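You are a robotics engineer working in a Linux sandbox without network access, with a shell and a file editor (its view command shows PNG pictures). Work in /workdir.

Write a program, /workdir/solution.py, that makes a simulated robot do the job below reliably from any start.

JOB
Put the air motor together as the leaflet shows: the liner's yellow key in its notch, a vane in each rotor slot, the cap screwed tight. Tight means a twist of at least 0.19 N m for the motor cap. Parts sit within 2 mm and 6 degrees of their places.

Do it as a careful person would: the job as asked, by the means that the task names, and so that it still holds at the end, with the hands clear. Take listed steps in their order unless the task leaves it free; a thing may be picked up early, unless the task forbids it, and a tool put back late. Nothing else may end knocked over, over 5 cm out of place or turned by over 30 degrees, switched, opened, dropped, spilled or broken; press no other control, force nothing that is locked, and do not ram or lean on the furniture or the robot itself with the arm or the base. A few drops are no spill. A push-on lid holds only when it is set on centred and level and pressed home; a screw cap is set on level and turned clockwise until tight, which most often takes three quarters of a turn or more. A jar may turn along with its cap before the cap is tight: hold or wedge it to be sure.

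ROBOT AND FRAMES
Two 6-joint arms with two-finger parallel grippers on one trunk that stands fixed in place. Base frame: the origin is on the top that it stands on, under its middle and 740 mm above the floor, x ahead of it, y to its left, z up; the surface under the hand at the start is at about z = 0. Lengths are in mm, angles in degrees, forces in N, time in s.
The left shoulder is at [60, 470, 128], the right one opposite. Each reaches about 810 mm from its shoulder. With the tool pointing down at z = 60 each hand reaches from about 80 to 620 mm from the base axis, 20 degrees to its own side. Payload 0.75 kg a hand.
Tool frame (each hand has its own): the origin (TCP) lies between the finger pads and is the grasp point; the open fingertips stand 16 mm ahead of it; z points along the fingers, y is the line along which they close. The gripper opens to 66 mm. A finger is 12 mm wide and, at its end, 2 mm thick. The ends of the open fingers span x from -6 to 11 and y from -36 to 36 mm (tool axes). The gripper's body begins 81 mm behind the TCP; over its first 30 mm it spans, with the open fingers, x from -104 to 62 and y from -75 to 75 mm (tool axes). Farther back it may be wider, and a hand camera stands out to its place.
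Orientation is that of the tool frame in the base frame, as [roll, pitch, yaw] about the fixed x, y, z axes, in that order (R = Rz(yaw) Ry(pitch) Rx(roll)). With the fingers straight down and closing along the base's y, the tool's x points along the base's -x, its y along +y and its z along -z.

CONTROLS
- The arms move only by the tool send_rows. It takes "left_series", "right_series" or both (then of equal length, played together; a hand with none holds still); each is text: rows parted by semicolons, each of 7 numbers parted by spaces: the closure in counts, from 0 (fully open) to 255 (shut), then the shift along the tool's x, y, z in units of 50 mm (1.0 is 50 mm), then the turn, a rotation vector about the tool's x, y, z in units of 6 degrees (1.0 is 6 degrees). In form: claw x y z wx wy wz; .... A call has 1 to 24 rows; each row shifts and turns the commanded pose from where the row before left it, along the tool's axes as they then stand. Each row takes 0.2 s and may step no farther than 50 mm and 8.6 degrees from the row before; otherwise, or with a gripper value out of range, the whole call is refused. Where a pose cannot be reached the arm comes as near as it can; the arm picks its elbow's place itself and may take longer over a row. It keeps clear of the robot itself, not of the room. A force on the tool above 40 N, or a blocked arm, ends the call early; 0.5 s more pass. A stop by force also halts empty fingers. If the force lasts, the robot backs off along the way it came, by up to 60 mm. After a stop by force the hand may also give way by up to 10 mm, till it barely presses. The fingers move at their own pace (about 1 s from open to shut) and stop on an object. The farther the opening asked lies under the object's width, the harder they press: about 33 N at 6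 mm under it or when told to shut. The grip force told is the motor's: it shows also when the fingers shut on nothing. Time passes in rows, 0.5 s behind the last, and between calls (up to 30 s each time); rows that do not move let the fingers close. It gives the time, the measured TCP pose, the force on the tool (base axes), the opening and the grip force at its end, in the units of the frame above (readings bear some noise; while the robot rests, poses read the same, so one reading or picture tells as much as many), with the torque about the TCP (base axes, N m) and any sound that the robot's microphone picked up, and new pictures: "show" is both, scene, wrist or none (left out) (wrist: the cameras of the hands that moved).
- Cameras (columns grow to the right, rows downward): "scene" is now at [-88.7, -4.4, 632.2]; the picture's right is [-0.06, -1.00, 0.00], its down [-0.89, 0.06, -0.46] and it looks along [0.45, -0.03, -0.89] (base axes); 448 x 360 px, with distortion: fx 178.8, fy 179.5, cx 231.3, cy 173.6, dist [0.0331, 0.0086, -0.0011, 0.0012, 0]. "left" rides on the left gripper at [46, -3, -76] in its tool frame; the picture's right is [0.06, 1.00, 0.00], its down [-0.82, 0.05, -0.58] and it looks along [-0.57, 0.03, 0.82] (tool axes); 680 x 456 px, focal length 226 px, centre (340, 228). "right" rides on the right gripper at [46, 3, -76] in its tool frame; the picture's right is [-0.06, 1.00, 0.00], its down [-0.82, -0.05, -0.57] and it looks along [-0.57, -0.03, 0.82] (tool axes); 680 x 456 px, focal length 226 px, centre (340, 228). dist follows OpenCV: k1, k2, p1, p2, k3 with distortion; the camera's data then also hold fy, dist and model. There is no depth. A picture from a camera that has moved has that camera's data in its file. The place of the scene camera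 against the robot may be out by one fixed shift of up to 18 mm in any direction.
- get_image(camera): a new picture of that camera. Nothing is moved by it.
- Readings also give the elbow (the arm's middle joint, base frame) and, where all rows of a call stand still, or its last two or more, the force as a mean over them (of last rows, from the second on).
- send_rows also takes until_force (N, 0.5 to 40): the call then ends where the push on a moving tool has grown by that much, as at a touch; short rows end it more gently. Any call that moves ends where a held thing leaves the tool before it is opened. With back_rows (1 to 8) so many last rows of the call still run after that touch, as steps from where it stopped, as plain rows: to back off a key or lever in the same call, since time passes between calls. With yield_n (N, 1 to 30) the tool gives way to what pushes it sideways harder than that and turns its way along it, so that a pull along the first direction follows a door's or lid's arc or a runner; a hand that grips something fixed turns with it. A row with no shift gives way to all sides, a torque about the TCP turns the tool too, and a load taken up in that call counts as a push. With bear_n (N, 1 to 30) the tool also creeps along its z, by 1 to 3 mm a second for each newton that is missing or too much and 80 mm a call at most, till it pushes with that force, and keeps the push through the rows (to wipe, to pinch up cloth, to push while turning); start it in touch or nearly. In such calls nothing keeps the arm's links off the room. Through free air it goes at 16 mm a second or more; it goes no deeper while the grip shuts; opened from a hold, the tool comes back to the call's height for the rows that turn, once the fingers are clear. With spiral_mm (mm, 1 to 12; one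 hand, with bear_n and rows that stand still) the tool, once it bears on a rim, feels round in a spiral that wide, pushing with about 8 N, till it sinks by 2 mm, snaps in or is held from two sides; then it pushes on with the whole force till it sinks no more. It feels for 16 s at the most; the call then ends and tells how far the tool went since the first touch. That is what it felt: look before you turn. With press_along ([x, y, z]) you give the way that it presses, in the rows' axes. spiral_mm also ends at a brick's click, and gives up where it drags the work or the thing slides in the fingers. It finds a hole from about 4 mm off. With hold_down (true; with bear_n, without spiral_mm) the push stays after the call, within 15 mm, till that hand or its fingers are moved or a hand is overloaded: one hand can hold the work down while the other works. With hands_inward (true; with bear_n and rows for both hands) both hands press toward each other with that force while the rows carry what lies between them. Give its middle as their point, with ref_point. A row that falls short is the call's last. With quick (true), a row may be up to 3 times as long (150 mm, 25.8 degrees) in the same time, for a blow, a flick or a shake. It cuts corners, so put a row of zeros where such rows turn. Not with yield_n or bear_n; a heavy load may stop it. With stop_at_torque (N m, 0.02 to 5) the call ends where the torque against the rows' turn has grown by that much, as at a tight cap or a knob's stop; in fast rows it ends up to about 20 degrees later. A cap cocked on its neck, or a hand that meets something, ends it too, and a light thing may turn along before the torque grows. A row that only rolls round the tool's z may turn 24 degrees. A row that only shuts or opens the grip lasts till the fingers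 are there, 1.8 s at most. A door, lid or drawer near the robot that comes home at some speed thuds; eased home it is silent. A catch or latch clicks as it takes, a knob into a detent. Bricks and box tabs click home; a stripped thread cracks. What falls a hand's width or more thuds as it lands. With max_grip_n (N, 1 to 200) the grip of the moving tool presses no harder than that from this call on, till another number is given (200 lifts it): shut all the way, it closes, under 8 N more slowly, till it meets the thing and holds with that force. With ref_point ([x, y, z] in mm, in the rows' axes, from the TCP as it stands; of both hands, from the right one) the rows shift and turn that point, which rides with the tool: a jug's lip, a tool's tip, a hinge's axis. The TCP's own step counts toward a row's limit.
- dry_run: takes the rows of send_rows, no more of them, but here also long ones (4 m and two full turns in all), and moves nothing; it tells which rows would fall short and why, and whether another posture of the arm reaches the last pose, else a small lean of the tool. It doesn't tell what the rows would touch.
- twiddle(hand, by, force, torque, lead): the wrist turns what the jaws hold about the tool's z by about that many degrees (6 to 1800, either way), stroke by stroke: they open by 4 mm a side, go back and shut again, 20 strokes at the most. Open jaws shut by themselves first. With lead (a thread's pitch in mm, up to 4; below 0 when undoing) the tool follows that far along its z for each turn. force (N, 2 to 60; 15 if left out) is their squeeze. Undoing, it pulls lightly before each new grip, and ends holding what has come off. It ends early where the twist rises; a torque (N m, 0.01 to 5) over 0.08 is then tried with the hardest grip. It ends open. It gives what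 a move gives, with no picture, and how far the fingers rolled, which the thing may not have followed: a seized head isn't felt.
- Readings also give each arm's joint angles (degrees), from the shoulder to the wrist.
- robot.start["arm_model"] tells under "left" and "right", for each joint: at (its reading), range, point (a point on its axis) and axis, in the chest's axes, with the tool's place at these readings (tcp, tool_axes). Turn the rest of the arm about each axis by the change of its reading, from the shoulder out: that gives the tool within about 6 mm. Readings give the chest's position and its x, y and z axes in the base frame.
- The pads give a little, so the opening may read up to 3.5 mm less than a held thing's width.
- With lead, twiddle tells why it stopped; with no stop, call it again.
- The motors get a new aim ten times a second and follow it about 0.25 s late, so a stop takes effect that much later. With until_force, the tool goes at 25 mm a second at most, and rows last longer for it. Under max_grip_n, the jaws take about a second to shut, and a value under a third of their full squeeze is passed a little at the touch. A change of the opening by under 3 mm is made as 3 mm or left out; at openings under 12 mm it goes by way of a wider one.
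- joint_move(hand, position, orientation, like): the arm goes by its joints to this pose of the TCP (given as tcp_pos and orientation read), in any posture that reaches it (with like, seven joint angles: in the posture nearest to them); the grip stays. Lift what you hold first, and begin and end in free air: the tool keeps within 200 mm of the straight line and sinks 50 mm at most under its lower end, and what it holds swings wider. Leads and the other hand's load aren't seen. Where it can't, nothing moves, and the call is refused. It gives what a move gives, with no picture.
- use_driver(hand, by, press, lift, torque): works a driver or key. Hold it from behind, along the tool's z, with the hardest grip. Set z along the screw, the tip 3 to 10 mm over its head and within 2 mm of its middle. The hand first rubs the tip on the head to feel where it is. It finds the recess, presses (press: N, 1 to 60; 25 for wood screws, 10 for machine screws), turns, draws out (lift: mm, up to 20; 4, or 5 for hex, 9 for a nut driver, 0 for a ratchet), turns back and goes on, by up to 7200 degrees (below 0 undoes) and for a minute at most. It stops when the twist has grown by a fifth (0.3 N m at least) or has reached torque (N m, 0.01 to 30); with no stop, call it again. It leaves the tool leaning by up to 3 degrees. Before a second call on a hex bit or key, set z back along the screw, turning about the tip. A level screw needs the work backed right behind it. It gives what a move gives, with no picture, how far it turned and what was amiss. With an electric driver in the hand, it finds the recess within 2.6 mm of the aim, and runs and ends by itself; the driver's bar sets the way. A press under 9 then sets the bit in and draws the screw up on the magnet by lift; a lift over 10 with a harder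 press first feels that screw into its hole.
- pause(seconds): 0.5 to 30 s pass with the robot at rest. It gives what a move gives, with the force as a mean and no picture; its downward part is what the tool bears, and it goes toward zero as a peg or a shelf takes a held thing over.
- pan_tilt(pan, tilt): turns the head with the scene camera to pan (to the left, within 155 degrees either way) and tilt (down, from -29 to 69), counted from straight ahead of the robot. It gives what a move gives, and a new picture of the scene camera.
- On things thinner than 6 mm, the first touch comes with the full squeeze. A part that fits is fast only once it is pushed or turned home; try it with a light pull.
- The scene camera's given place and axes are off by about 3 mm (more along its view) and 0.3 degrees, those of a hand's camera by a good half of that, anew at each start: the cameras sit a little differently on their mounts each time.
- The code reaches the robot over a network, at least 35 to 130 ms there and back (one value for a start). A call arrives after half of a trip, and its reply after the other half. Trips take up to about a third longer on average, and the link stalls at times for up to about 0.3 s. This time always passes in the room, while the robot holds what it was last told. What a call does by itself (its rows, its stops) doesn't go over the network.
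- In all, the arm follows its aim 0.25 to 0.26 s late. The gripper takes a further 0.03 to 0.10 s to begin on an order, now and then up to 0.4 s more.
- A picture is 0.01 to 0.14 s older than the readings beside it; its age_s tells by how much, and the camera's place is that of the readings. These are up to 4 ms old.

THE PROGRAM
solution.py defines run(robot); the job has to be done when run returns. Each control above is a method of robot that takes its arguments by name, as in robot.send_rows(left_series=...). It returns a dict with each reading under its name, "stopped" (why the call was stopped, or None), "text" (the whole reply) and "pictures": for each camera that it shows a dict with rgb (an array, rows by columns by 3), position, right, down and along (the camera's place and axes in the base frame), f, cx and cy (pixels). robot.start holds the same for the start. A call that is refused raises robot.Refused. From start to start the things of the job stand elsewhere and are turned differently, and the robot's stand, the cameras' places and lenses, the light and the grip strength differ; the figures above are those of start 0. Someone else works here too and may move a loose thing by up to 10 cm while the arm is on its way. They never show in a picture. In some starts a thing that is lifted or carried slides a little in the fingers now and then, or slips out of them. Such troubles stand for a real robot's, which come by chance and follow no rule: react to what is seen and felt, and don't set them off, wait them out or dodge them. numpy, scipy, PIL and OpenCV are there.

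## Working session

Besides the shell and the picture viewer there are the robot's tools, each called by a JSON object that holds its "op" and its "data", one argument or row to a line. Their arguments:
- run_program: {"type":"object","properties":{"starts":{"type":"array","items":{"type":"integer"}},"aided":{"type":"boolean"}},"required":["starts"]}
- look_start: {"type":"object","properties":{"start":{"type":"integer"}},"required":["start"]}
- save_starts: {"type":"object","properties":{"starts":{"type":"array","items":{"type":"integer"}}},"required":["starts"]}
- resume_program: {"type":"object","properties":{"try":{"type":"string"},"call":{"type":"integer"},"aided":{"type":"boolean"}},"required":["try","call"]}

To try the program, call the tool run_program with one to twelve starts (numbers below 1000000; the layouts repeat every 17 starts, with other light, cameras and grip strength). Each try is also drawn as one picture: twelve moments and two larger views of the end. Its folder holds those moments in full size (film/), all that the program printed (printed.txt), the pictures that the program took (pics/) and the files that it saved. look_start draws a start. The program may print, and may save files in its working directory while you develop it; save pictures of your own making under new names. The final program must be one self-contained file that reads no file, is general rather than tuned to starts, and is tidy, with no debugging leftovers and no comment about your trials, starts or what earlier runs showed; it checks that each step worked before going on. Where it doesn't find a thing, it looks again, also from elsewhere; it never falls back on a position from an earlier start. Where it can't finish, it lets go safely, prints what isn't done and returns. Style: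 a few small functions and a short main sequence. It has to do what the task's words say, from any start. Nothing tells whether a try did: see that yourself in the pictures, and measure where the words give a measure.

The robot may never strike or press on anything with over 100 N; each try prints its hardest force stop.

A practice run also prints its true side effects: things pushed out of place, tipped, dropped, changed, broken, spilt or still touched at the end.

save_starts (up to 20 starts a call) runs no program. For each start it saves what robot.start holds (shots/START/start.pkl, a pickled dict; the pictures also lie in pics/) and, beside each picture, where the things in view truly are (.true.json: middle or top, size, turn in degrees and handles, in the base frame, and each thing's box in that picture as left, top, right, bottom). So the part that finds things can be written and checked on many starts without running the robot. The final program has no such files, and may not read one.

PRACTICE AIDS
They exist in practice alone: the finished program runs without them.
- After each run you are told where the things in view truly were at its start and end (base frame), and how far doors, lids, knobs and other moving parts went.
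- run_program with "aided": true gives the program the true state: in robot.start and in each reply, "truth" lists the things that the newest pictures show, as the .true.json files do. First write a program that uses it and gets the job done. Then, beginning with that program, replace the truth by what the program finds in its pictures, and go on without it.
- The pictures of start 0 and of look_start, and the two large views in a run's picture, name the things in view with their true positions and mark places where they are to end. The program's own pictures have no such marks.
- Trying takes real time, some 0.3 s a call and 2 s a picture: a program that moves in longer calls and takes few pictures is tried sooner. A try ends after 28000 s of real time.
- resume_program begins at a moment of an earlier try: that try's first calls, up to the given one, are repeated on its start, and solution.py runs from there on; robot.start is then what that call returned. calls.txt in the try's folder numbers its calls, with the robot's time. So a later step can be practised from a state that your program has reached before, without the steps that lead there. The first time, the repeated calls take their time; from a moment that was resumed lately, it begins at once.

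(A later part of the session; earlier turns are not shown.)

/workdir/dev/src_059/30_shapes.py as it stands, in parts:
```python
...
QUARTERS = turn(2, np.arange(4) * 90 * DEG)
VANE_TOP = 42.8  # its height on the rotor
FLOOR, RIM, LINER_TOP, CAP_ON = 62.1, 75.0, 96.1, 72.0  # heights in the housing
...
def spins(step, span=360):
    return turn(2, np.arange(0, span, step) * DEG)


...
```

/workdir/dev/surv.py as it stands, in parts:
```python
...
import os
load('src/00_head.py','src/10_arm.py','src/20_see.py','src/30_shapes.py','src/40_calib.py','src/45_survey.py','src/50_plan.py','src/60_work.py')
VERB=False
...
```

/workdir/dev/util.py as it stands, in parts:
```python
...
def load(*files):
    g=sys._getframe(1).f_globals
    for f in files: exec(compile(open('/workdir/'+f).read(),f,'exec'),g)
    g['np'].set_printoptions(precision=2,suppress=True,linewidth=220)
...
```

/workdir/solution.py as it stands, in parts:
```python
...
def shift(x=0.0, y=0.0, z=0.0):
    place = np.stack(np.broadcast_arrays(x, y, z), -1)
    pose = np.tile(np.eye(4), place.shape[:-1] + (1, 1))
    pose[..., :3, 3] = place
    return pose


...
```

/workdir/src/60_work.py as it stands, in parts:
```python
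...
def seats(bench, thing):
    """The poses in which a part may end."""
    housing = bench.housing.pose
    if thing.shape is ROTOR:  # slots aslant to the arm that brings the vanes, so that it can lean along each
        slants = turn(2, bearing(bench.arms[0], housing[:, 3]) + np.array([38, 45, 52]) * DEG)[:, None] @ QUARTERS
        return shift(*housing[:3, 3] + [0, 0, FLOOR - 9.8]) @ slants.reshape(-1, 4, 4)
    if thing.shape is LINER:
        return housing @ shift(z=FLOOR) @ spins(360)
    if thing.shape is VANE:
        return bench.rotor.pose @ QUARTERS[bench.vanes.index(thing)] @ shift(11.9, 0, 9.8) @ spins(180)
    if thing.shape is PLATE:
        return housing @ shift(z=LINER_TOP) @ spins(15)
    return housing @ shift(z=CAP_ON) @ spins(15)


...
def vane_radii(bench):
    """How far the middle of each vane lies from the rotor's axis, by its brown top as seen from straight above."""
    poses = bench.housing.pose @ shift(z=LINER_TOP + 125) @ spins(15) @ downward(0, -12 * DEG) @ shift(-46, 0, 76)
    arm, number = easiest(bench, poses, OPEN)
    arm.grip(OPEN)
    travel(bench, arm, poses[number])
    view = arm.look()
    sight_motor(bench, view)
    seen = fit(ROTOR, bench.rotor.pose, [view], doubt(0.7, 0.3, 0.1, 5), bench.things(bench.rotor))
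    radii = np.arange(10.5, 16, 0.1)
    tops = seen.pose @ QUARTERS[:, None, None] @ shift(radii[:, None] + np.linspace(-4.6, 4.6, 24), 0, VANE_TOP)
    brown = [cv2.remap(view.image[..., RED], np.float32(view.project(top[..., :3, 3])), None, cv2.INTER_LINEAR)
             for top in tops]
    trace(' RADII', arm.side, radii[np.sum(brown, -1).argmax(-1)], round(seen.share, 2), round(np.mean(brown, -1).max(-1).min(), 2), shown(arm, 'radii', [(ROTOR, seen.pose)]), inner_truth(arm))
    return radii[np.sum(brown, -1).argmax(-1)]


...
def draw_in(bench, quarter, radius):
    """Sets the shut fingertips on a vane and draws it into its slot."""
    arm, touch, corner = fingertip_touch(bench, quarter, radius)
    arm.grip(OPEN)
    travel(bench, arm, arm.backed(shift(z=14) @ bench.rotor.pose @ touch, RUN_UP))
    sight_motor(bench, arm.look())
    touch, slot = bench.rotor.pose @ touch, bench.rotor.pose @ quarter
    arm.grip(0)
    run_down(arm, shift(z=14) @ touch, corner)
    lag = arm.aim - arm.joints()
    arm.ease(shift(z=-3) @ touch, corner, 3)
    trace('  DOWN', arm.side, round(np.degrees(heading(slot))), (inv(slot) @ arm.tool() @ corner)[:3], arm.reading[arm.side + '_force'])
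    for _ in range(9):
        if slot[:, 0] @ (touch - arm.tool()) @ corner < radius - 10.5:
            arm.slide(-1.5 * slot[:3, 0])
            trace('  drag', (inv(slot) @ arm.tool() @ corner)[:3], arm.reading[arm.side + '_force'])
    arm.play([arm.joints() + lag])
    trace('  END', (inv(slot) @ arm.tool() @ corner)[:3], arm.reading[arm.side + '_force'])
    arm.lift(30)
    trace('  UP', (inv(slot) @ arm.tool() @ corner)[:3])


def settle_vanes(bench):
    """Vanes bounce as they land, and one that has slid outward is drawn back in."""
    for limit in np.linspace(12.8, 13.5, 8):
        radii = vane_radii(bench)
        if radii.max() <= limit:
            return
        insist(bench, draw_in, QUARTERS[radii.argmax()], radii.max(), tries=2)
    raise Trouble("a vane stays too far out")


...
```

{"op": "run_program", "data": {
  "starts": [263,229,212,268,262,220],
  "aided": true
}}

```text
start 263: the program ran to its end; ended at 668 s after 576 calls; force stops 0; side effects: none; picture: runs/061_start263/film.png
truly, at the start (base frame, mm): slotted rotor middle [198.0, 199.0, 27.0], turned 5.0 degrees; rotor vane middle [104.0, 280.0, 21.0], turned -11.0 degrees; rotor vane middle [97.0, 244.0, 21.0], turned -11.0 degrees; cylinder liner middle [90.0, -160.0, 17.0], turned 170.0 degrees; brass end plate middle [200.0, -147.0, 5.0], turned 72.0 degrees; motor cap middle [260.0, -247.0, 22.0], turned -165.0 degrees; torch middle [515.0, -470.0, 22.0], turned -105.0 degrees; notebook middle [475.0, 480.0, 7.0], turned -84.0 degrees; vane block middle [100.0, 260.0, 8.0], turned -101.0 degrees
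truly, at the end (base frame, mm): slotted rotor middle [145.0, 0.0, 79.0], turned -25.0 degrees; rotor vane middle [156.0, -5.0, 79.0], turned -25.0 degrees; rotor vane middle [134.0, 6.0, 79.0], turned -27.0 degrees; rotor vane middle [151.0, 12.0, 79.0], turned 64.0 degrees; rotor vane middle [139.0, -11.0, 79.0], turned -117.0 degrees; cylinder liner middle [144.0, 0.0, 79.0], turned -90.0 degrees; brass end plate middle [200.0, -147.0, 5.0], turned 72.0 degrees; motor cap middle [260.0, -247.0, 22.0], turned -165.0 degrees; vane block middle [99.0, 258.0, 8.0], turned -101.0 degrees; leaflet middle [496.0, 31.0, 133.0], turned -94.0 degrees; torch middle [515.0, -470.0, 22.0], turned -105.0 degrees
Trouble: the liner is not where it was.
Trouble: the vane does not go in.
True

start 229: the program ran to its end; ended at 610 s after 537 calls; force stops 0; side effects: none; picture: runs/061_start229/film.png
truly, at the start (base frame, mm): slotted rotor middle [198.0, 199.0, 27.0], turned 5.0 degrees; cylinder liner middle [90.0, -160.0, 17.0], turned 170.0 degrees; brass end plate middle [200.0, -147.0, 5.0], turned 72.0 degrees; motor cap middle [260.0, -247.0, 22.0], turned -165.0 degrees; torch middle [515.0, -470.0, 22.0], turned -105.0 degrees; notebook middle [475.0, 480.0, 7.0], turned -84.0 degrees; vane block middle [100.0, 260.0, 8.0], turned -101.0 degrees
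truly, at the end (base frame, mm): slotted rotor middle [145.0, 0.0, 79.0], turned -25.0 degrees; rotor vane middle [156.0, -5.0, 79.0], turned -25.0 degrees; rotor vane middle [150.0, 11.0, 79.0], turned 64.0 degrees; rotor vane middle [140.0, -11.0, 79.0], turned 63.0 degrees; rotor vane middle [134.0, 5.0, 79.0], turned -27.0 degrees; cylinder liner middle [143.0, 0.0, 79.0], turned -90.0 degrees; brass end plate middle [200.0, -147.0, 5.0], turned 72.0 degrees; motor cap middle [260.0, -247.0, 22.0], turned -165.0 degrees; vane block middle [100.0, 259.0, 8.0], turned -101.0 degrees; leaflet middle [496.0, 31.0, 133.0], turned -94.0 degrees; torch middle [515.0, -470.0, 22.0], turned -105.0 degrees
Trouble: the vane does not go in.
True

start 212: the program ran to its end; ended at 581 s after 532 calls; force stops 0; side effects: none; picture: runs/061_start212/film.png
truly, at the start (base frame, mm): slotted rotor middle [198.0, 199.0, 27.0], turned 5.0 degrees; cylinder liner middle [90.0, -160.0, 17.0], turned 170.0 degrees; brass end plate middle [200.0, -147.0, 5.0], turned 72.0 degrees; motor cap middle [260.0, -247.0, 22.0], turned -165.0 degrees; torch middle [515.0, -470.0, 22.0], turned -105.0 degrees; vane block middle [100.0, 260.0, 8.0], turned -101.0 degrees; notebook middle [475.0, 480.0, 7.0], turned -84.0 degrees; leaflet middle [496.0, 31.0, 133.0], turned -94.0 degrees
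truly, at the end (base frame, mm): slotted rotor middle [145.0, 0.0, 79.0], turned -26.0 degrees; rotor vane middle [134.0, 5.0, 79.0], turned -26.0 degrees; rotor vane middle [140.0, -10.0, 79.0], turned -116.0 degrees; rotor vane middle [151.0, 12.0, 79.0], turned 63.0 degrees; rotor vane middle [156.0, -5.0, 79.0], turned -25.0 degrees; cylinder liner middle [143.0, 0.0, 79.0], turned -91.0 degrees; brass end plate middle [200.0, -147.0, 5.0], turned 72.0 degrees; motor cap middle [260.0, -247.0, 22.0], turned -165.0 degrees; vane block middle [100.0, 253.0, 8.0], turned -101.0 degrees; leaflet middle [496.0, 31.0, 133.0], turned -94.0 degrees; torch middle [515.0, -470.0, 22.0], turned -105.0 degrees
True

start 268: the program ran to its end; ended at 763 s after 713 calls; force stops 0; side effects: none; picture: runs/061_start268/film.png
truly, at the start (base frame, mm): slotted rotor middle [181.0, 113.0, 27.0], turned 59.0 degrees; rotor vane middle [298.0, 246.0, 21.0], turned -12.0 degrees; rotor vane middle [291.0, 210.0, 21.0], turned -12.0 degrees; rotor vane middle [283.0, 175.0, 21.0], turned -12.0 degrees; rotor vane middle [276.0, 140.0, 21.0], turned -12.0 degrees; cylinder liner middle [422.0, 129.0, 17.0], turned 121.0 degrees; brass end plate middle [379.0, -162.0, 5.0], turned 82.0 degrees; motor cap middle [463.0, -31.0, 22.0], turned -107.0 degrees; vane block middle [294.0, 226.0, 8.0], turned -102.0 degrees; leaflet middle [631.0, 16.0, 133.0], turned -88.0 degrees
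truly, at the end (base frame, mm): slotted rotor middle [345.0, 50.0, 79.0], turned 80.0 degrees; rotor vane middle [333.0, 52.0, 79.0], turned -13.0 degrees; rotor vane middle [358.0, 48.0, 79.0], turned -10.0 degrees; rotor vane middle [343.0, 38.0, 79.0], turned -103.0 degrees; rotor vane middle [348.0, 63.0, 79.0], turned -102.0 degrees; cylinder liner middle [343.0, 50.0, 79.0], turned -92.0 degrees; brass end plate middle [379.0, -162.0, 5.0], turned 82.0 degrees; motor cap middle [463.0, -31.0, 22.0], turned -107.0 degrees; vane block middle [297.0, 230.0, 8.0], turned -102.0 degrees; leaflet middle [631.0, 16.0, 133.0], turned -88.0 degrees
True

start 262: the program ran to its end; ended at 578 s after 538 calls; force stops 0; side effects: none; picture: runs/061_start262/film.png
truly, at the start (base frame, mm): slotted rotor middle [404.0, 225.0, 27.0], turned 55.0 degrees; rotor vane middle [233.0, 177.0, 21.0], turned 9.0 degrees; rotor vane middle [239.0, 142.0, 21.0], turned 9.0 degrees; rotor vane middle [245.0, 106.0, 21.0], turned 9.0 degrees; rotor vane middle [250.0, 70.0, 21.0], turned 9.0 degrees; cylinder liner middle [384.0, -173.0, 17.0], turned 119.0 degrees; brass end plate middle [306.0, -349.0, 5.0], turned 13.0 degrees; motor cap middle [264.0, -50.0, 22.0], turned -98.0 degrees; vane block middle [237.0, 157.0, 8.0], turned -81.0 degrees; leaflet middle [623.0, -127.0, 133.0], turned -73.0 degrees
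truly, at the end (base frame, mm): slotted rotor middle [345.0, -50.0, 79.0], turned -6.0 degrees; rotor vane middle [346.0, -37.0, 79.0], turned -96.0 degrees; rotor vane middle [357.0, -51.0, 79.0], turned -9.0 degrees; rotor vane middle [344.0, -63.0, 79.0], turned -98.0 degrees; rotor vane middle [333.0, -49.0, 79.0], turned -8.0 degrees; cylinder liner middle [344.0, -50.0, 79.0], turned -91.0 degrees; brass end plate middle [306.0, -349.0, 5.0], turned 13.0 degrees; motor cap middle [264.0, -50.0, 22.0], turned -98.0 degrees; vane block middle [237.0, 157.0, 8.0], turned -81.0 degrees; leaflet middle [623.0, -127.0, 133.0], turned -73.0 degrees
True

start 220: the program ran to its end; ended at 657 s after 582 calls; force stops 0; side effects: none; picture: runs/061_start220/film.png
truly, at the start (base frame, mm): slotted rotor middle [385.0, -35.0, 17.0], turned -88.0 degrees; rotor vane middle [336.0, 177.0, 21.0], turned -24.0 degrees; rotor vane middle [321.0, 144.0, 21.0], turned -24.0 degrees; rotor vane middle [307.0, 111.0, 21.0], turned -24.0 degrees; rotor vane middle [292.0, 78.0, 21.0], turned -24.0 degrees; cylinder liner middle [282.0, -226.0, 17.0], turned -107.0 degrees; brass end plate middle [169.0, -65.0, 5.0], turned -60.0 degrees; motor cap middle [298.0, -348.0, 22.0], turned 172.0 degrees; vane block middle [328.0, 159.0, 8.0], turned -114.0 degrees; leaflet middle [559.0, -132.0, 133.0], turned -106.0 degrees
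truly, at the end (base frame, mm): slotted rotor middle [295.0, -100.0, 79.0], turned -29.0 degrees; rotor vane middle [302.0, -88.0, 79.0], turned -118.0 degrees; rotor vane middle [284.0, -93.0, 79.0], turned -29.0 degrees; rotor vane middle [306.0, -106.0, 79.0], turned -29.0 degrees; rotor vane middle [289.0, -110.0, 79.0], turned -119.0 degrees; cylinder liner middle [293.0, -100.0, 79.0], turned -90.0 degrees; brass end plate middle [169.0, -65.0, 5.0], turned -60.0 degrees; motor cap middle [298.0, -348.0, 22.0], turned 172.0 degrees; vane block middle [331.0, 163.0, 8.0], turned -112.0 degrees; leaflet middle [559.0, -132.0, 133.0], turned -106.0 degrees; notebook middle [625.0, 380.0, 7.0], turned -84.0 degrees
True
```

```bash
cd /workdir && for s in 263 229 212 268 262 220; do echo == $s; grep -E "RADII|TROUBLE|DOWN|touch| END" runs/061_start$s/trace.txt | cut -c1-200; done
```

```text
== 263
144 TROUBLE the liner is not where it was
392 TROUBLE the vane does not go in
493  RADII left [13.2 13.7 12.6 12.6] 0.68 0.28 T[145, 0, 79] y-27 t0 TRUE [13.42 13.89 12.53 12.08] skew [1, 1, 0, -1][(0, 0, 79, -27), (-2, 0, 79, -91)]
493   touch right -20
513   DOWN right 64 [18.76  0.58 41.64] [1.1, 5.6, 13.2]
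520   END [13.24  0.09 42.12] [0.6, 2.3, 5.0]
534  RADII left [13.6 13.3 12.4 12.4] 0.68 0.33 T[145, 0, 79] y-27 t0 TRUE [13.42 13.89 12.53 12.08] skew [1, 0, 0, -1][(0, 0, 79, -27), (-1, 0, 79, -90)]
534   touch left -20
553   DOWN left -26 [18.71  0.22 42.36] [-1.1, -3.1, 11.0]
563   END [13.71  1.96 42.73] [-0.3, -0.1, 4.0]
576  RADII left [12.4 13.  12.2 12.8] 0.68 0.29 T[145, 0, 79] y-25 t0 TRUE [12.08 13.42 12.53 12.53] skew [0, -1, -2, -2][(0, 0, 79, -25), (-1, 0, 79, -90)]
== 229
407 TROUBLE the vane does not go in
455  RADII left [14.  12.5 12.4 12. ] 0.68 0.29 T[145, 0, 79] y-26 t0 TRUE [14.76 12.53 12.53 12.08] skew [-2, -2, -2, -2][(0, 0, 79, -26), (-1, 0, 79, -90)]
455   touch left -20
473   DOWN left -26 [19.53  0.8  42.34] [-0.7, -3.6, 13.6]
483   END [17.35  2.92 42.55] [-0.1, 4.9, 1.1]
496  RADII left [13.9 12.4 12.  12. ] 0.68 0.32 T[145, 0, 79] y-25 t0 TRUE [13.42 12.08 12.08 12.08] skew [-2, -1, -2, -2][(0, 0, 79, -25), (-2, 0, 79, -90)]
496   touch left -20
515   DOWN left -25 [19.08 -0.64 42.3 ] [-0.3, -7.4, 13.3]
524   END [13.88  0.87 42.73] [0.4, -5.5, 6.2]
537  RADII left [12.4 12.3 12.1 12.1] 0.68 0.28 T[145, 0, 79] y-25 t0 TRUE [12.08 12.08 12.08 12.08] skew [0, -1, -2, -2][(0, 0, 79, -25), (-2, 0, 79, -90)]
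== 212
412  RADII left [14.3 13.1 12.7 12.9] 0.68 0.32 T[145, 0, 79] y-28 t0 TRUE [14.76 13.04 12.53 12.53] skew [0, 1, 0, 0][(0, 0, 79, -28), (-2, 0, 79, -90)]
412   touch left -20
431   DOWN left -28 [19.11 -0.27 42.5 ] [-1.2, -4.6, 13.5]
441   END [14.21  2.68 42.93] [-0.6, -3.1, 6.2]
453  RADII left [13.8 12.7 12.2 13.1] 0.68 0.31 T[145, 0, 79] y-26 t0 TRUE [14.32 12.53 11.66 12.53] skew [0, -2, -2, -2][(0, 0, 79, -26), (-2, 0, 79, -91)]
453   touch left -20
471   DOWN left -25 [20.45 -0.04 42.69] [1.1, -5.7, 13.7]
481   END [14.62  2.72 42.76] [-0.4, -4.7, 6.4]
493  RADII left [12.5 12.5 12.1 13.2] 0.68 0.31 T[145, 0, 79] y-25 t0 TRUE [12.08 13.42 12.08 13.  ] skew [0, -2, -2, -2][(0, 0, 79, -25), (-2, 0, 79, -91)]
493   touch left -20
511   DOWN left -114 [17.84  0.46 42.6 ] [1.0, -2.6, 14.0]
519   END [12.87 -0.68 43.07] [-1.2, 3.2, 3.0]
532  RADII left [12.7 12.9 11.9 11.9] 0.68 0.33 T[145, 0, 79] y-26 t0 TRUE [12.08 13.42 12.08 11.18] skew [1, -1, 0, 0][(0, 0, 79, -26), (-2, 0, 79, -91)]
== 268
430  RADII left [13.3 11.9 12.7 14.7] 0.68 0.28 T[345, 50, 79] y74 t0 TRUE [13.6  11.4  12.37 15.52] skew [-2, -1, -2, -3][(0, 0, 79, 74), (-1, 0, 79, -91)]
430   touch left -20
448   DOWN left -15 [19.11 -0.26 42.93] [0.4, -4.1, 13.6]
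456   END [14.    0.4  43.23] [2.0, -5.5, 8.1]
469  RADII left [13.  11.8 12.8 14.8] 0.68 0.27 T[345, 50, 79] y75 t0 TRUE [13.6  11.4  12.37 15.52] skew [-3, -2, -3, -3][(0, 0, 79, 75), (-1, 0, 79, -91)]
469   touch left -20
486   DOWN left -15 [19.27  0.16 43.02] [0.6, -1.6, 10.1]
495   END [12.99  1.63 43.32] [-3.2, 3.7, 4.4]
508  RADII left [13.  11.8 12.8 14.6] 0.68 0.25 T[345, 50, 79] y75 t0 TRUE [13.6  11.4  12.37 14.56] skew [-3, -2, -3, -3][(0, 0, 79, 75), (-2, 0, 79, -92)]
508   touch left -20
527   DOWN left -15 [20.25  0.2  42.64] [1.5, -5.4, 14.4]
537   END [12.82  2.07 43.14] [-0.2, -0.8, 6.5]
552  RADII left [13.2 11.8 12.8 14.3] 0.68 0.31 T[345, 50, 79] y76 t0 TRUE [13.34 11.4  12.37 14.56] skew [-3, -2, -3, -2][(0, 0, 79, 76), (-2, 0, 79, -91)]
552   touch left -20
570   DOWN left -14 [19.76 -0.21 42.56] [3.2, -7.0, 13.3]
579   END [14.53  1.15 43.24] [-0.5, -0.5, 3.3]
593  RADII left [13.1 11.9 12.7 13.6] 0.68 0.26 T[345, 50, 79] y77 t0 TRUE [13.34 11.4  12.37 14.32] skew [-4, -3, -4, -2][(0, 0, 79, 77), (-2, 0, 79, -92)]
593   touch left -20
611   DOWN left -13 [18.71 -0.24 42.69] [1.2, -4.2, 11.2]
621   END [17.38  3.11 42.9 ] [2.3, -4.4, 7.4]
633  RADII left [13.5 11.8 12.6 14.5] 0.68 0.27 T[345, 50, 79] y79 t0 TRUE [13.34 11.18 12.37 14.32] skew [-3, -3, -4, -1][(0, 0, 79, 79), (-1, 0, 79, -92)]
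633   touch left -20
650   DOWN left -11 [20.17 -0.04 42.96] [2.5, -5.4, 12.6]
660   END [17.23  3.39 43.04] [-0.4, -1.1, 4.4]
673  RADII left [13.4 11.8 12.7 13.9] 0.65 0.33 T[345, 50, 79] y80 t0 TRUE [13.15 12.17 12.17 14.32] skew [-3, -4, -4, -1][(0, 0, 79, 80), (-2, 0, 79, -92)]
673   touch left -20
691   DOWN left -10 [19.64  0.07 42.68] [4.0, -6.8, 13.2]
700   END [13.46  1.4  43.32] [0.3, -2.5, 3.5]
713  RADII left [13.1 12.  12.8 12.7] 0.68 0.3 T[345, 50, 79] y80 t0 TRUE [13.34 12.17 12.17 13.15] skew [-2, -3, -3, 0][(0, 0, 79, 80), (-2, 0, 79, -92)]
== 262
456  RADII right [12.5 13.7 12.2 13.5] 0.69 0.27 T[345, -50, 79] y-9 t0 TRUE [12.17 13.15 12.17 14.14] skew [-2, 2, -1, 1][(0, 0, 79, -9), (-2, 0, 79, -91)]
456   touch right -20
475   DOWN right 81 [18.75 -0.25 42.41] [5.4, 5.7, 14.5]
483   END [13.46  1.71 42.99] [-0.6, -2.2, 4.8]
497  RADII right [12.8 12.8 11.9 13.1] 0.68 0.28 T[345, -50, 79] y-5 t0 TRUE [12.04 13.04 12.04 13.15] skew [-4, -1, -3, -3][(0, 0, 79, -5), (-2, 0, 79, -90)]
497   touch left -26
516   DOWN left -96 [17.81  0.95 42.4 ] [3.7, -5.4, 12.1]
523   END [13.95 -0.   42.99] [-4.1, 6.1, 2.3]
538  RADII right [13.  12.8 11.9 12.7] 0.69 0.28 T[345, -50, 79] y-6 t0 TRUE [12.04 13.04 12.04 13.04] skew [-3, 0, -2, -2][(0, 0, 79, -6), (-1, 0, 79, -91)]
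== 220
543  RADII right [12.1 13.7 13.  12.8] 0.69 0.34 T[295, -100, 79] y-31 t180 TRUE [11.66 13.89 13.04 13.04] skew [2, 2, 4, 2][(0, 0, 79, -31), (-2, 0, 79, -90)]
543   touch right -20
561   DOWN right -30 [18.02  1.18 43.48] [1.4, 3.6, 12.3]
569   END [14.01  1.37 44.15] [1.0, 2.4, 4.7]
582  RADII right [12.4 12.7 12.8 12.4] 0.68 0.28 T[295, -100, 79] y-29 t180 TRUE [11.66 12.53 13.89 13.04] skew [0, 0, 1, 0][(0, 0, 79, -29), (-2, 0, 79, -90)]
```

```bash
cd /workdir && python3 - <<'P'
s=open('src/60_work.py').read()
s=s.replace('''    """Vanes bounce as they land, and one that has slid outward is drawn back in."""
    for limit in np.linspace(12.8, 13.5, 8):''','''    """Vanes bounce as they land, and one that has slid outward is drawn back in: well in, if it will go."""
    for limit in VANE_HOME + np.array([1.3, 1.3, 1.3, 1.3, 1.4, 1.5, 1.7, 1.9]):''')
s=s.replace("radii = np.arange(10.5, 16, 0.1)","radii = VANE_HOME + np.arange(-1, 4.5, 0.1)")
s=s.replace("@ corner < radius - 10.5:","@ corner < radius - VANE_HOME + 1:")
s=s.replace("@ shift(11.9, 0, 9.8) @ spins(180)","@ shift(VANE_HOME + 0.4, 0, 9.8) @ spins(180)")
open('src/60_work.py','w').write(s)
s=open('src/30_shapes.py').read()
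s=s.replace("VANE_TOP = 42.8  # its height on the rotor","VANE_HOME, VANE_TOP = 11.5, 42.8  # on the rotor: how far out a vane's middle belongs, and how high its top lies")
open('src/30_shapes.py','w').write(s)
P
dev/build.sh final; awk 'length>121{print FILENAME": "FNR": "length}' solution.py; python3 -m pyflakes solution.py; grep -n -E "trace|keep\(|heading|shown" solution.py; cp solution.py dev/final_062.py
```

```text
1511 lines
python3.13: No module named pyflakes
```

{"op": "run_program", "data": {
  "starts": [278,279,280,281,282,283,284,285,286,287,288,289]
}}

```text
start 278: the program ran to its end; ended at 862 s after 777 calls; force stops 0; side effects: none; picture: runs/062_start278/film.png
truly, at the start (base frame, mm): slotted rotor middle [199.0, 95.0, 27.0], turned 108.0 degrees; rotor vane middle [293.0, 258.0, 21.0], turned 34.0 degrees; rotor vane middle [313.0, 228.0, 21.0], turned 34.0 degrees; rotor vane middle [333.0, 198.0, 21.0], turned 34.0 degrees; rotor vane middle [353.0, 168.0, 21.0], turned 34.0 degrees; cylinder liner middle [276.0, 62.0, 17.0], turned 50.0 degrees; brass end plate middle [173.0, -191.0, 5.0], turned 0.0 degrees; motor cap middle [185.0, -286.0, 22.0], turned 93.0 degrees; leaflet middle [503.0, -124.0, 133.0], turned -93.0 degrees; vane block middle [305.0, 241.0, 8.0], turned -56.0 degrees; notebook middle [625.0, 430.0, 7.0], turned -84.0 degrees
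truly, at the end (base frame, mm): slotted rotor middle [295.0, -50.0, 79.0], turned 75.0 degrees; rotor vane middle [292.0, -61.0, 79.0], turned -104.0 degrees; rotor vane middle [284.0, -47.0, 79.0], turned -15.0 degrees; rotor vane middle [299.0, -38.0, 79.0], turned -105.0 degrees; rotor vane middle [306.0, -53.0, 79.0], turned -14.0 degrees; cylinder liner middle [293.0, -50.0, 79.0], turned -89.0 degrees; brass end plate middle [295.0, -49.0, 101.0], turned -15.0 degrees; motor cap middle [295.0, -50.0, 89.0], turned 98.0 degrees; vane block middle [306.0, 239.0, 8.0], turned -56.0 degrees; leaflet middle [503.0, -124.0, 133.0], turned -93.0 degrees; notebook middle [625.0, 430.0, 7.0], turned -84.0 degrees; torch middle [665.0, -520.0, 22.0], turned -105.0 degrees
Trouble: the right arm was stopped in row 5 (right hand): the held thing left the tool; the commanded pose is now the measured one.
The air motor is together and its cap is tight.

start 279: the program ran to its end; ended at 832 s after 740 calls; force stops 0; side effects: none; picture: runs/062_start279/film.png
truly, at the start (base frame, mm): slotted rotor middle [404.0, 225.0, 27.0], turned 55.0 degrees; rotor vane middle [233.0, 177.0, 21.0], turned 9.0 degrees; rotor vane middle [239.0, 142.0, 21.0], turned 9.0 degrees; rotor vane middle [245.0, 106.0, 21.0], turned 9.0 degrees; rotor vane middle [250.0, 70.0, 21.0], turned 9.0 degrees; cylinder liner middle [384.0, -173.0, 17.0], turned 119.0 degrees; brass end plate middle [306.0, -349.0, 5.0], turned 13.0 degrees; motor cap middle [264.0, -50.0, 22.0], turned -98.0 degrees; vane block middle [237.0, 157.0, 8.0], turned -81.0 degrees; leaflet middle [623.0, -127.0, 133.0], turned -73.0 degrees
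truly, at the end (base frame, mm): slotted rotor middle [345.0, -50.0, 79.0], turned -8.0 degrees; rotor vane middle [356.0, -52.0, 79.0], turned -9.0 degrees; rotor vane middle [347.0, -38.0, 79.0], turned -96.0 degrees; rotor vane middle [344.0, -62.0, 79.0], turned -98.0 degrees; rotor vane middle [334.0, -49.0, 79.0], turned -8.0 degrees; cylinder liner middle [343.0, -50.0, 79.0], turned -91.0 degrees; brass end plate middle [345.0, -50.0, 101.0], turned 39.0 degrees; motor cap middle [345.0, -50.0, 89.0], turned -96.0 degrees; vane block middle [240.0, 155.0, 8.0], turned -80.0 degrees
The air motor is together and its cap is tight.

start 280: the program ran to its end; ended at 752 s after 671 calls; force stops 0; side effects: none; picture: runs/062_start280/film.png
truly, at the start (base frame, mm): slotted rotor middle [198.0, 199.0, 27.0], turned 5.0 degrees; cylinder liner middle [90.0, -160.0, 17.0], turned 170.0 degrees; brass end plate middle [200.0, -147.0, 5.0], turned 72.0 degrees; motor cap middle [260.0, -247.0, 22.0], turned -165.0 degrees; torch middle [515.0, -470.0, 22.0], turned -105.0 degrees; notebook middle [475.0, 480.0, 7.0], turned -84.0 degrees; vane block middle [100.0, 260.0, 8.0], turned -101.0 degrees
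truly, at the end (base frame, mm): slotted rotor middle [145.0, 0.0, 79.0], turned -29.0 degrees; rotor vane middle [151.0, 10.0, 79.0], turned 62.0 degrees; rotor vane middle [139.0, -11.0, 79.0], turned -116.0 degrees; rotor vane middle [155.0, -5.0, 79.0], turned -28.0 degrees; rotor vane middle [135.0, 6.0, 79.0], turned -28.0 degrees; cylinder liner middle [144.0, 0.0, 79.0], turned -90.0 degrees; brass end plate middle [145.0, 0.0, 101.0], turned 87.0 degrees; motor cap middle [145.0, 0.0, 89.0], turned -134.0 degrees; notebook middle [475.0, 480.0, 7.0], turned -84.0 degrees; torch middle [515.0, -470.0, 22.0], turned -105.0 degrees; vane block middle [100.0, 260.0, 8.0], turned -101.0 degrees
The air motor is together and its cap is tight.

start 281: the program ran to its end; ended at 812 s after 688 calls; force stops 0; side effects: none; picture: runs/062_start281/film.png
truly, at the start (base frame, mm): slotted rotor middle [132.0, 3.0, 27.0], turned -15.0 degrees; rotor vane middle [327.0, 285.0, 21.0], turned -3.0 degrees; rotor vane middle [326.0, 249.0, 21.0], turned -3.0 degrees; rotor vane middle [324.0, 213.0, 21.0], turned -3.0 degrees; rotor vane middle [322.0, 177.0, 21.0], turned -3.0 degrees; cylinder liner middle [214.0, 181.0, 17.0], turned 126.0 degrees; brass end plate middle [226.0, -345.0, 5.0], turned -38.0 degrees; motor cap middle [94.0, -146.0, 22.0], turned -67.0 degrees; vane block middle [326.0, 265.0, 8.0], turned -93.0 degrees; leaflet middle [607.0, 57.0, 133.0], turned -89.0 degrees
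truly, at the end (base frame, mm): slotted rotor middle [245.0, 0.0, 79.0], turned -15.0 degrees; rotor vane middle [248.0, 11.0, 79.0], turned -105.0 degrees; rotor vane middle [242.0, -12.0, 79.0], turned -107.0 degrees; rotor vane middle [257.0, -3.0, 79.0], turned -15.0 degrees; rotor vane middle [234.0, 3.0, 79.0], turned -17.0 degrees; cylinder liner middle [244.0, 0.0, 79.0], turned -90.0 degrees; brass end plate middle [245.0, 0.0, 101.0], turned -9.0 degrees; motor cap middle [245.0, 0.0, 89.0], turned -48.0 degrees; vane block middle [329.0, 267.0, 8.0], turned -92.0 degrees; notebook middle [575.0, 480.0, 7.0], turned -84.0 degrees; torch middle [615.0, -470.0, 22.0], turned -105.0 degrees
The air motor is together and its cap is tight.

start 282: the program ran to its end; ended at 748 s after 666 calls; force stops 0; side effects: none; picture: runs/062_start282/film.png
truly, at the start (base frame, mm): slotted rotor middle [334.0, 109.0, 27.0], turned -27.0 degrees; cylinder liner middle [138.0, 21.0, 17.0], turned 159.0 degrees; brass end plate middle [332.0, 8.0, 5.0], turned -1.0 degrees; motor cap middle [113.0, -235.0, 22.0], turned -28.0 degrees; torch middle [615.0, -470.0, 22.0], turned -105.0 degrees; vane block middle [115.0, 258.0, 8.0], turned -99.0 degrees; notebook middle [575.0, 480.0, 7.0], turned -84.0 degrees; leaflet middle [561.0, 2.0, 133.0], turned -86.0 degrees
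truly, at the end (base frame, mm): slotted rotor middle [245.0, 0.0, 79.0], turned -32.0 degrees; cylinder liner middle [244.0, 0.0, 79.0], turned -89.0 degrees; brass end plate middle [245.0, -1.0, 101.0], turned 14.0 degrees; motor cap middle [245.0, 0.0, 89.0], turned -38.0 degrees; vane block middle [116.0, 255.0, 8.0], turned -99.0 degrees; notebook middle [575.0, 480.0, 7.0], turned -84.0 degrees; torch middle [615.0, -470.0, 22.0], turned -105.0 degrees
The air motor is together and its cap is tight.

start 283: the program ran to its end; ended at 772 s after 676 calls; force stops 0; side effects: none; picture: runs/062_start283/film.png
truly, at the start (base frame, mm): slotted rotor middle [101.0, 123.0, 27.0], turned 143.0 degrees; rotor vane middle [252.0, 236.0, 21.0], turned 35.0 degrees; rotor vane middle [272.0, 206.0, 21.0], turned 35.0 degrees; rotor vane middle [293.0, 177.0, 21.0], turned 35.0 degrees; rotor vane middle [313.0, 147.0, 21.0], turned 35.0 degrees; cylinder liner middle [335.0, -30.0, 17.0], turned 65.0 degrees; brass end plate middle [264.0, -210.0, 5.0], turned 107.0 degrees; motor cap middle [194.0, -78.0, 22.0], turned -23.0 degrees; vane block middle [263.0, 220.0, 8.0], turned -55.0 degrees; leaflet middle [559.0, 25.0, 133.0], turned -84.0 degrees; notebook middle [575.0, 530.0, 7.0], turned -84.0 degrees
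truly, at the end (base frame, mm): slotted rotor middle [245.0, 50.0, 79.0], turned 158.0 degrees; brass end plate middle [245.0, 50.0, 101.0], turned 139.0 degrees; motor cap middle [245.0, 50.0, 89.0], turned 9.0 degrees; vane block middle [268.0, 215.0, 8.0], turned -54.0 degrees; notebook middle [575.0, 530.0, 7.0], turned -84.0 degrees; torch middle [615.0, -420.0, 22.0], turned -105.0 degrees
The air motor is together and its cap is tight.

start 284: the program ran to its end; ended at 771 s after 662 calls; force stops 0; side effects: none; picture: runs/062_start284/film.png
truly, at the start (base frame, mm): slotted rotor middle [336.0, 315.0, 27.0], turned 17.0 degrees; rotor vane middle [184.0, 310.0, 21.0], turned -5.0 degrees; cylinder liner middle [116.0, 36.0, 17.0], turned -154.0 degrees; brass end plate middle [115.0, -242.0, 5.0], turned 148.0 degrees; motor cap middle [337.0, -267.0, 22.0], turned -109.0 degrees; torch middle [615.0, -470.0, 22.0], turned -105.0 degrees; notebook middle [575.0, 480.0, 7.0], turned -84.0 degrees; vane block middle [182.0, 291.0, 8.0], turned -95.0 degrees
truly, at the end (base frame, mm): slotted rotor middle [245.0, 0.0, 79.0], turned -15.0 degrees; rotor vane middle [248.0, 11.0, 79.0], turned -108.0 degrees; rotor vane middle [257.0, -3.0, 79.0], turned -15.0 degrees; rotor vane middle [234.0, 3.0, 79.0], turned -16.0 degrees; rotor vane middle [242.0, -12.0, 79.0], turned -105.0 degrees; cylinder liner middle [243.0, 0.0, 79.0], turned -90.0 degrees; motor cap middle [245.0, 0.0, 89.0], turned -47.0 degrees; vane block middle [183.0, 289.0, 8.0], turned -95.0 degrees; notebook middle [575.0, 480.0, 7.0], turned -84.0 degrees; torch middle [615.0, -470.0, 22.0], turned -105.0 degrees; leaflet middle [438.0,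 18.0, 133.0], turned -97.0 degrees
The air motor is together and its cap is tight.

start 285: the program ran to its end; ended at 793 s after 666 calls; force stops 0; side effects: none; picture: runs/062_start285/film.png
truly, at the start (base frame, mm): slotted rotor middle [181.0, 113.0, 27.0], turned 59.0 degrees; rotor vane middle [298.0, 246.0, 21.0], turned -12.0 degrees; rotor vane middle [291.0, 210.0, 21.0], turned -12.0 degrees; rotor vane middle [283.0, 175.0, 21.0], turned -12.0 degrees; rotor vane middle [276.0, 140.0, 21.0], turned -12.0 degrees; cylinder liner middle [422.0, 129.0, 17.0], turned 121.0 degrees; brass end plate middle [379.0, -162.0, 5.0], turned 82.0 degrees; motor cap middle [463.0, -31.0, 22.0], turned -107.0 degrees; vane block middle [294.0, 226.0, 8.0], turned -102.0 degrees; leaflet middle [631.0, 16.0, 133.0], turned -88.0 degrees
truly, at the end (base frame, mm): cylinder liner middle [344.0, 50.0, 79.0], turned -90.0 degrees; motor cap middle [345.0, 50.0, 89.0], turned -88.0 degrees; vane block middle [296.0, 229.0, 8.0], turned -102.0 degrees
The air motor is together and its cap is tight.

start 286: the program ran to its end; ended at 756 s after 669 calls; force stops 0; side effects: none; picture: runs/062_start286/film.png
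truly, at the start (base frame, mm): slotted rotor middle [375.0, 217.0, 27.0], turned 169.0 degrees; cylinder liner middle [102.0, -71.0, 17.0], turned 54.0 degrees; brass end plate middle [258.0, -217.0, 5.0], turned -113.0 degrees; motor cap middle [322.0, -48.0, 22.0], turned 145.0 degrees; leaflet middle [552.0, 117.0, 133.0], turned -81.0 degrees; vane block middle [124.0, 229.0, 8.0], turned -94.0 degrees; notebook middle [575.0, 530.0, 7.0], turned -84.0 degrees
truly, at the end (base frame, mm): slotted rotor middle [245.0, 50.0, 79.0], turned 153.0 degrees; brass end plate middle [245.0, 50.0, 101.0], turned -83.0 degrees; motor cap middle [245.0, 50.0, 89.0], turned 130.0 degrees; vane block middle [124.0, 227.0, 8.0], turned -93.0 degrees; notebook middle [575.0, 530.0, 7.0], turned -84.0 degrees; torch middle [615.0, -420.0, 22.0], turned -105.0 degrees; leaflet middle [552.0, 117.0, 133.0], turned -81.0 degrees
The air motor is together and its cap is tight.

start 287: the program ran to its end; ended at 942 s after 815 calls; force stops 0; side effects: none; picture: runs/062_start287/film.png
truly, at the start (base frame, mm): slotted rotor middle [316.0, 52.0, 27.0], turned 176.0 degrees; cylinder liner middle [220.0, -241.0, 17.0], turned -12.0 degrees; brass end plate middle [307.0, -207.0, 5.0], turned -165.0 degrees; motor cap middle [229.0, -517.0, 22.0], turned 76.0 degrees; leaflet middle [504.0, -205.0, 133.0], turned -77.0 degrees; vane block middle [129.0, 160.0, 8.0], turned -116.0 degrees; notebook middle [575.0, 380.0, 7.0], turned -84.0 degrees
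truly, at the end (base frame, mm): slotted rotor middle [245.0, -100.0, 79.0], turned 163.0 degrees; rotor vane middle [249.0, -88.0, 79.0], turned -109.0 degrees; rotor vane middle [256.0, -104.0, 79.0], turned -18.0 degrees; cylinder liner middle [244.0, -100.0, 79.0], turned -91.0 degrees; brass end plate middle [245.0, -100.0, 101.0], turned -119.0 degrees; motor cap middle [245.0, -100.0, 89.0], turned 153.0 degrees; leaflet middle [504.0, -205.0, 133.0], turned -77.0 degrees; notebook middle [575.0, 380.0, 7.0], turned -84.0 degrees; vane block middle [129.0, 160.0, 8.0], turned -116.0 degrees; torch middle [615.0, -570.0, 22.0], turned -105.0 degrees
Trouble: the rotor is not where it was.
Trouble: the vane does not go in.
The air motor is together and its cap is tight.

start 288: the program ran to its end; ended at 879 s after 794 calls; force stops 0; side effects: none; picture: runs/062_start288/film.png
truly, at the start (base frame, mm): slotted rotor middle [385.0, -35.0, 17.0], turned -88.0 degrees; rotor vane middle [336.0, 177.0, 21.0], turned -24.0 degrees; rotor vane middle [321.0, 144.0, 21.0], turned -24.0 degrees; rotor vane middle [307.0, 111.0, 21.0], turned -24.0 degrees; rotor vane middle [292.0, 78.0, 21.0], turned -24.0 degrees; cylinder liner middle [282.0, -226.0, 17.0], turned -107.0 degrees; brass end plate middle [169.0, -65.0, 5.0], turned -60.0 degrees; motor cap middle [298.0, -349.0, 22.0], turned 172.0 degrees; vane block middle [328.0, 159.0, 8.0], turned -114.0 degrees; leaflet middle [559.0, -133.0, 133.0], turned -106.0 degrees; notebook middle [625.0, 380.0, 7.0], turned -84.0 degrees
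truly, at the end (base frame, mm): slotted rotor middle [295.0, -100.0, 79.0], turned -15.0 degrees; rotor vane middle [283.0, -97.0, 79.0], turned -15.0 degrees; rotor vane middle [292.0, -111.0, 79.0], turned -106.0 degrees; rotor vane middle [298.0, -88.0, 79.0], turned -106.0 degrees; rotor vane middle [307.0, -104.0, 79.0], turned -16.0 degrees; cylinder liner middle [294.0, -100.0, 79.0], turned -90.0 degrees; brass end plate middle [295.0, -100.0, 101.0], turned -74.0 degrees; motor cap middle [295.0, -100.0, 89.0], turned -153.0 degrees; vane block middle [331.0, 165.0, 8.0], turned -115.0 degrees; notebook middle [625.0, 380.0, 7.0], turned -84.0 degrees; leaflet middle [559.0, -133.0, 133.0], turned -106.0 degrees
The air motor is together and its cap is tight.

start 289: the program ran to its end; ended at 924 s after 826 calls; force stops 0; side effects: none; picture: runs/062_start289/film.png
truly, at the start (base frame, mm): slotted rotor middle [211.0, 37.0, 27.0], turned -149.0 degrees; rotor vane middle [266.0, 253.0, 21.0], turned -17.0 degrees; rotor vane middle [256.0, 219.0, 21.0], turned -17.0 degrees; rotor vane middle [246.0, 184.0, 21.0], turned -17.0 degrees; rotor vane middle [235.0, 150.0, 21.0], turned -17.0 degrees; cylinder liner middle [414.0, -101.0, 17.0], turned 23.0 degrees; brass end plate middle [405.0, -232.0, 5.0], turned 168.0 degrees; motor cap middle [252.0, -174.0, 22.0], turned 152.0 degrees; vane block middle [260.0, 234.0, 8.0], turned -107.0 degrees; leaflet middle [602.0, -15.0, 133.0], turned -88.0 degrees
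truly, at the end (base frame, mm): motor cap middle [345.0, -50.0, 89.0], turned 152.0 degrees; vane block middle [261.0, 233.0, 8.0], turned -106.0 degrees; notebook middle [675.0, 430.0, 7.0], turned -84.0 degrees
Trouble: the cap is not where it was.
The air motor is together and its cap is tight.
```

```bash
cd /workdir && cat dev/inside.py; ls runs/062_start283/pics | tail -30; tail -5 runs/062_start283/calls.txt | cut -c1-250; cat runs/062_start283/pics/$(ls runs/062_start283/pics | tail -2 | head -1) | head -c 600
```

```text
"""inside.py RUN [starts]: for each try, the look after the last vane was let go, and the look at the seated plate"""
import sys,glob,json,cv2,numpy as np,os
H={}
for s,xy in {195:(145,0),196:(245,0),197:(245,0),198:(245,50),199:(245,0),200:(345,50),201:(245,50),202:(245,-100),203:(295,-100),204:(345,-50),205:(345,50),206:(295,0)}.items(): H[s%17]=xy
if os.path.exists('dev/housings.json'): H.update({int(k):v for k,v in json.load(open('dev/housings.json')).items()})
run=sys.argv[1];ims=[]
for d in sorted(glob.glob(f'runs/{run}_start*'),key=lambda d:int(d.split('start')[1])):
    s=int(d.split('start')[1])
    if len(sys.argv)>2 and str(s) not in sys.argv[2:]: continue
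    fs=sorted(glob.glob(d+'/pics/*.png'),key=lambda f:int(os.path.basename(f).split('_')[0]));P=np.array([*H[s%17],92.]);c=[]
    for f,g in zip(fs,fs[1:]):
        if 'scene' in f or 'scene' not in g: continue
        j=json.load(open(f[:-3]+'json'));v=P-j['position']
        if np.linalg.norm(v)<175: c.append((f,int(j['cx']+j['f']*(v@j['right'])/(v@j['along'])),int(j['cy']+j['f']*(v@j['down'])/(v@j['along']))))
    for f,cx,cy in c[5:6]:
        im=cv2.copyMakeBorder(cv2.imread(f),200,200,200,200,cv2.BORDER_CONSTANT)
        a=cv2.resize(im[cy+200-75:cy+200+75,cx+200-75:cx+200+75],(390,390),interpolation=cv2.INTER_CUBIC)
        cv2.putText(a,f'{s} {os.path.basename(f)[:-4]} of {len(c)}',(3,14),0,0.5,(0,255,255),1);ims.append(a)
while len(ims)%4: ims.append(np.zeros_like(ims[0]))
cv2.imwrite('view/a.png',np.vstack([np.hstack(ims[i:i+4]) for i in range(0,len(ims),4)]))
501_right.json
501_right.png
514_right.json
514_right.png
518_right.json
518_right.png
526_right.json
526_right.png
541_right.json
541_right.png
544_scene.json
544_scene.png
548_right.json
548_right.png
552_right.json
552_right.png
556_right.json
556_right.png
562_left.json
562_left.png
570_left.json
570_left.png
585_left.json
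585_left.png
589_left.json
589_left.png
597_left.json
597_left.png
618_left.json
618_left.png
672 765.5 s send_rows
673 766.3 s send_rows
674 768.7 s send_rows
675 769.7 s send_rows
676 771.9 s joint_move
{"position": [214.2, 93.2, 217.1], "right": [0.856, 0.5168, 0.008], "down": [0.3561, -0.6008, 0.7156], "along": [0.3746, -0.6098, -0.6984], "f": 226.0, "cx": 340.0, "cy": 228.0, "age_s": 0.105}
```

```bash
cd /workdir && cat > dev/over.py <<'P'
"""over.py RUN [starts]: the last overhead look into the open motor of each try, rectified to the plane of the vane tops"""
import sys,glob,json,cv2,numpy as np,os
H={0:(345,-50),1:(345,50),2:(295,0),3:(295,0),4:(195,-100),5:(195,50),6:(295,-50),7:(345,-50),8:(145,0),9:(245,0),10:(245,0),11:(245,50),12:(245,0),13:(345,50),14:(245,50),15:(245,-100),16:(295,-100)}
run=sys.argv[1];ims=[]
for d in sorted(glob.glob(f'runs/{run}_start*'),key=lambda d:int(d.split('start')[1])):
    s=int(d.split('start')[1])
    if len(sys.argv)>2 and str(s) not in sys.argv[2:]: continue
    fs=sorted(glob.glob(d+'/pics/*.png'),key=lambda f:int(os.path.basename(f).split('_')[0]));P=np.array([*H[s%17],95.]);c=[]
    for f in fs:
        if 'scene' in f: continue
        j=json.load(open(f[:-3]+'json'));v=P-j['position']
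        if np.hypot(*v[:2])<28 and -150<v[2]<-100 and j['along'][2]<-0.85: c.append((f,j,v))
    f,j,v=c[-1];src=cv2.imread(f)
    cx,cy=j['cx']+j['f']*(v@j['right'])/(v@j['along']),j['cy']+j['f']*(v@j['down'])/(v@j['along'])
    im=cv2.copyMakeBorder(src,200,200,200,200,cv2.BORDER_CONSTANT);cx,cy=int(cx),int(cy)
    a=cv2.resize(im[cy+200-75:cy+200+75,cx+200-75:cx+200+75],(450,450),interpolation=cv2.INTER_CUBIC)
    cv2.putText(a,f'{s} {os.path.basename(f)[:-4]} looks {len(c)}',(3,14),0,0.5,(0,255,255),1);ims.append(a)
while len(ims)%3: ims.append(np.zeros_like(ims[0]))
cv2.imwrite('view/a.png',np.vstack([np.hstack(ims[i:i+3]) for i in range(0,len(ims),3)]))
P
python3 dev/over.py 062 282 283 285 286 287 289
```

```text
(no output)
```

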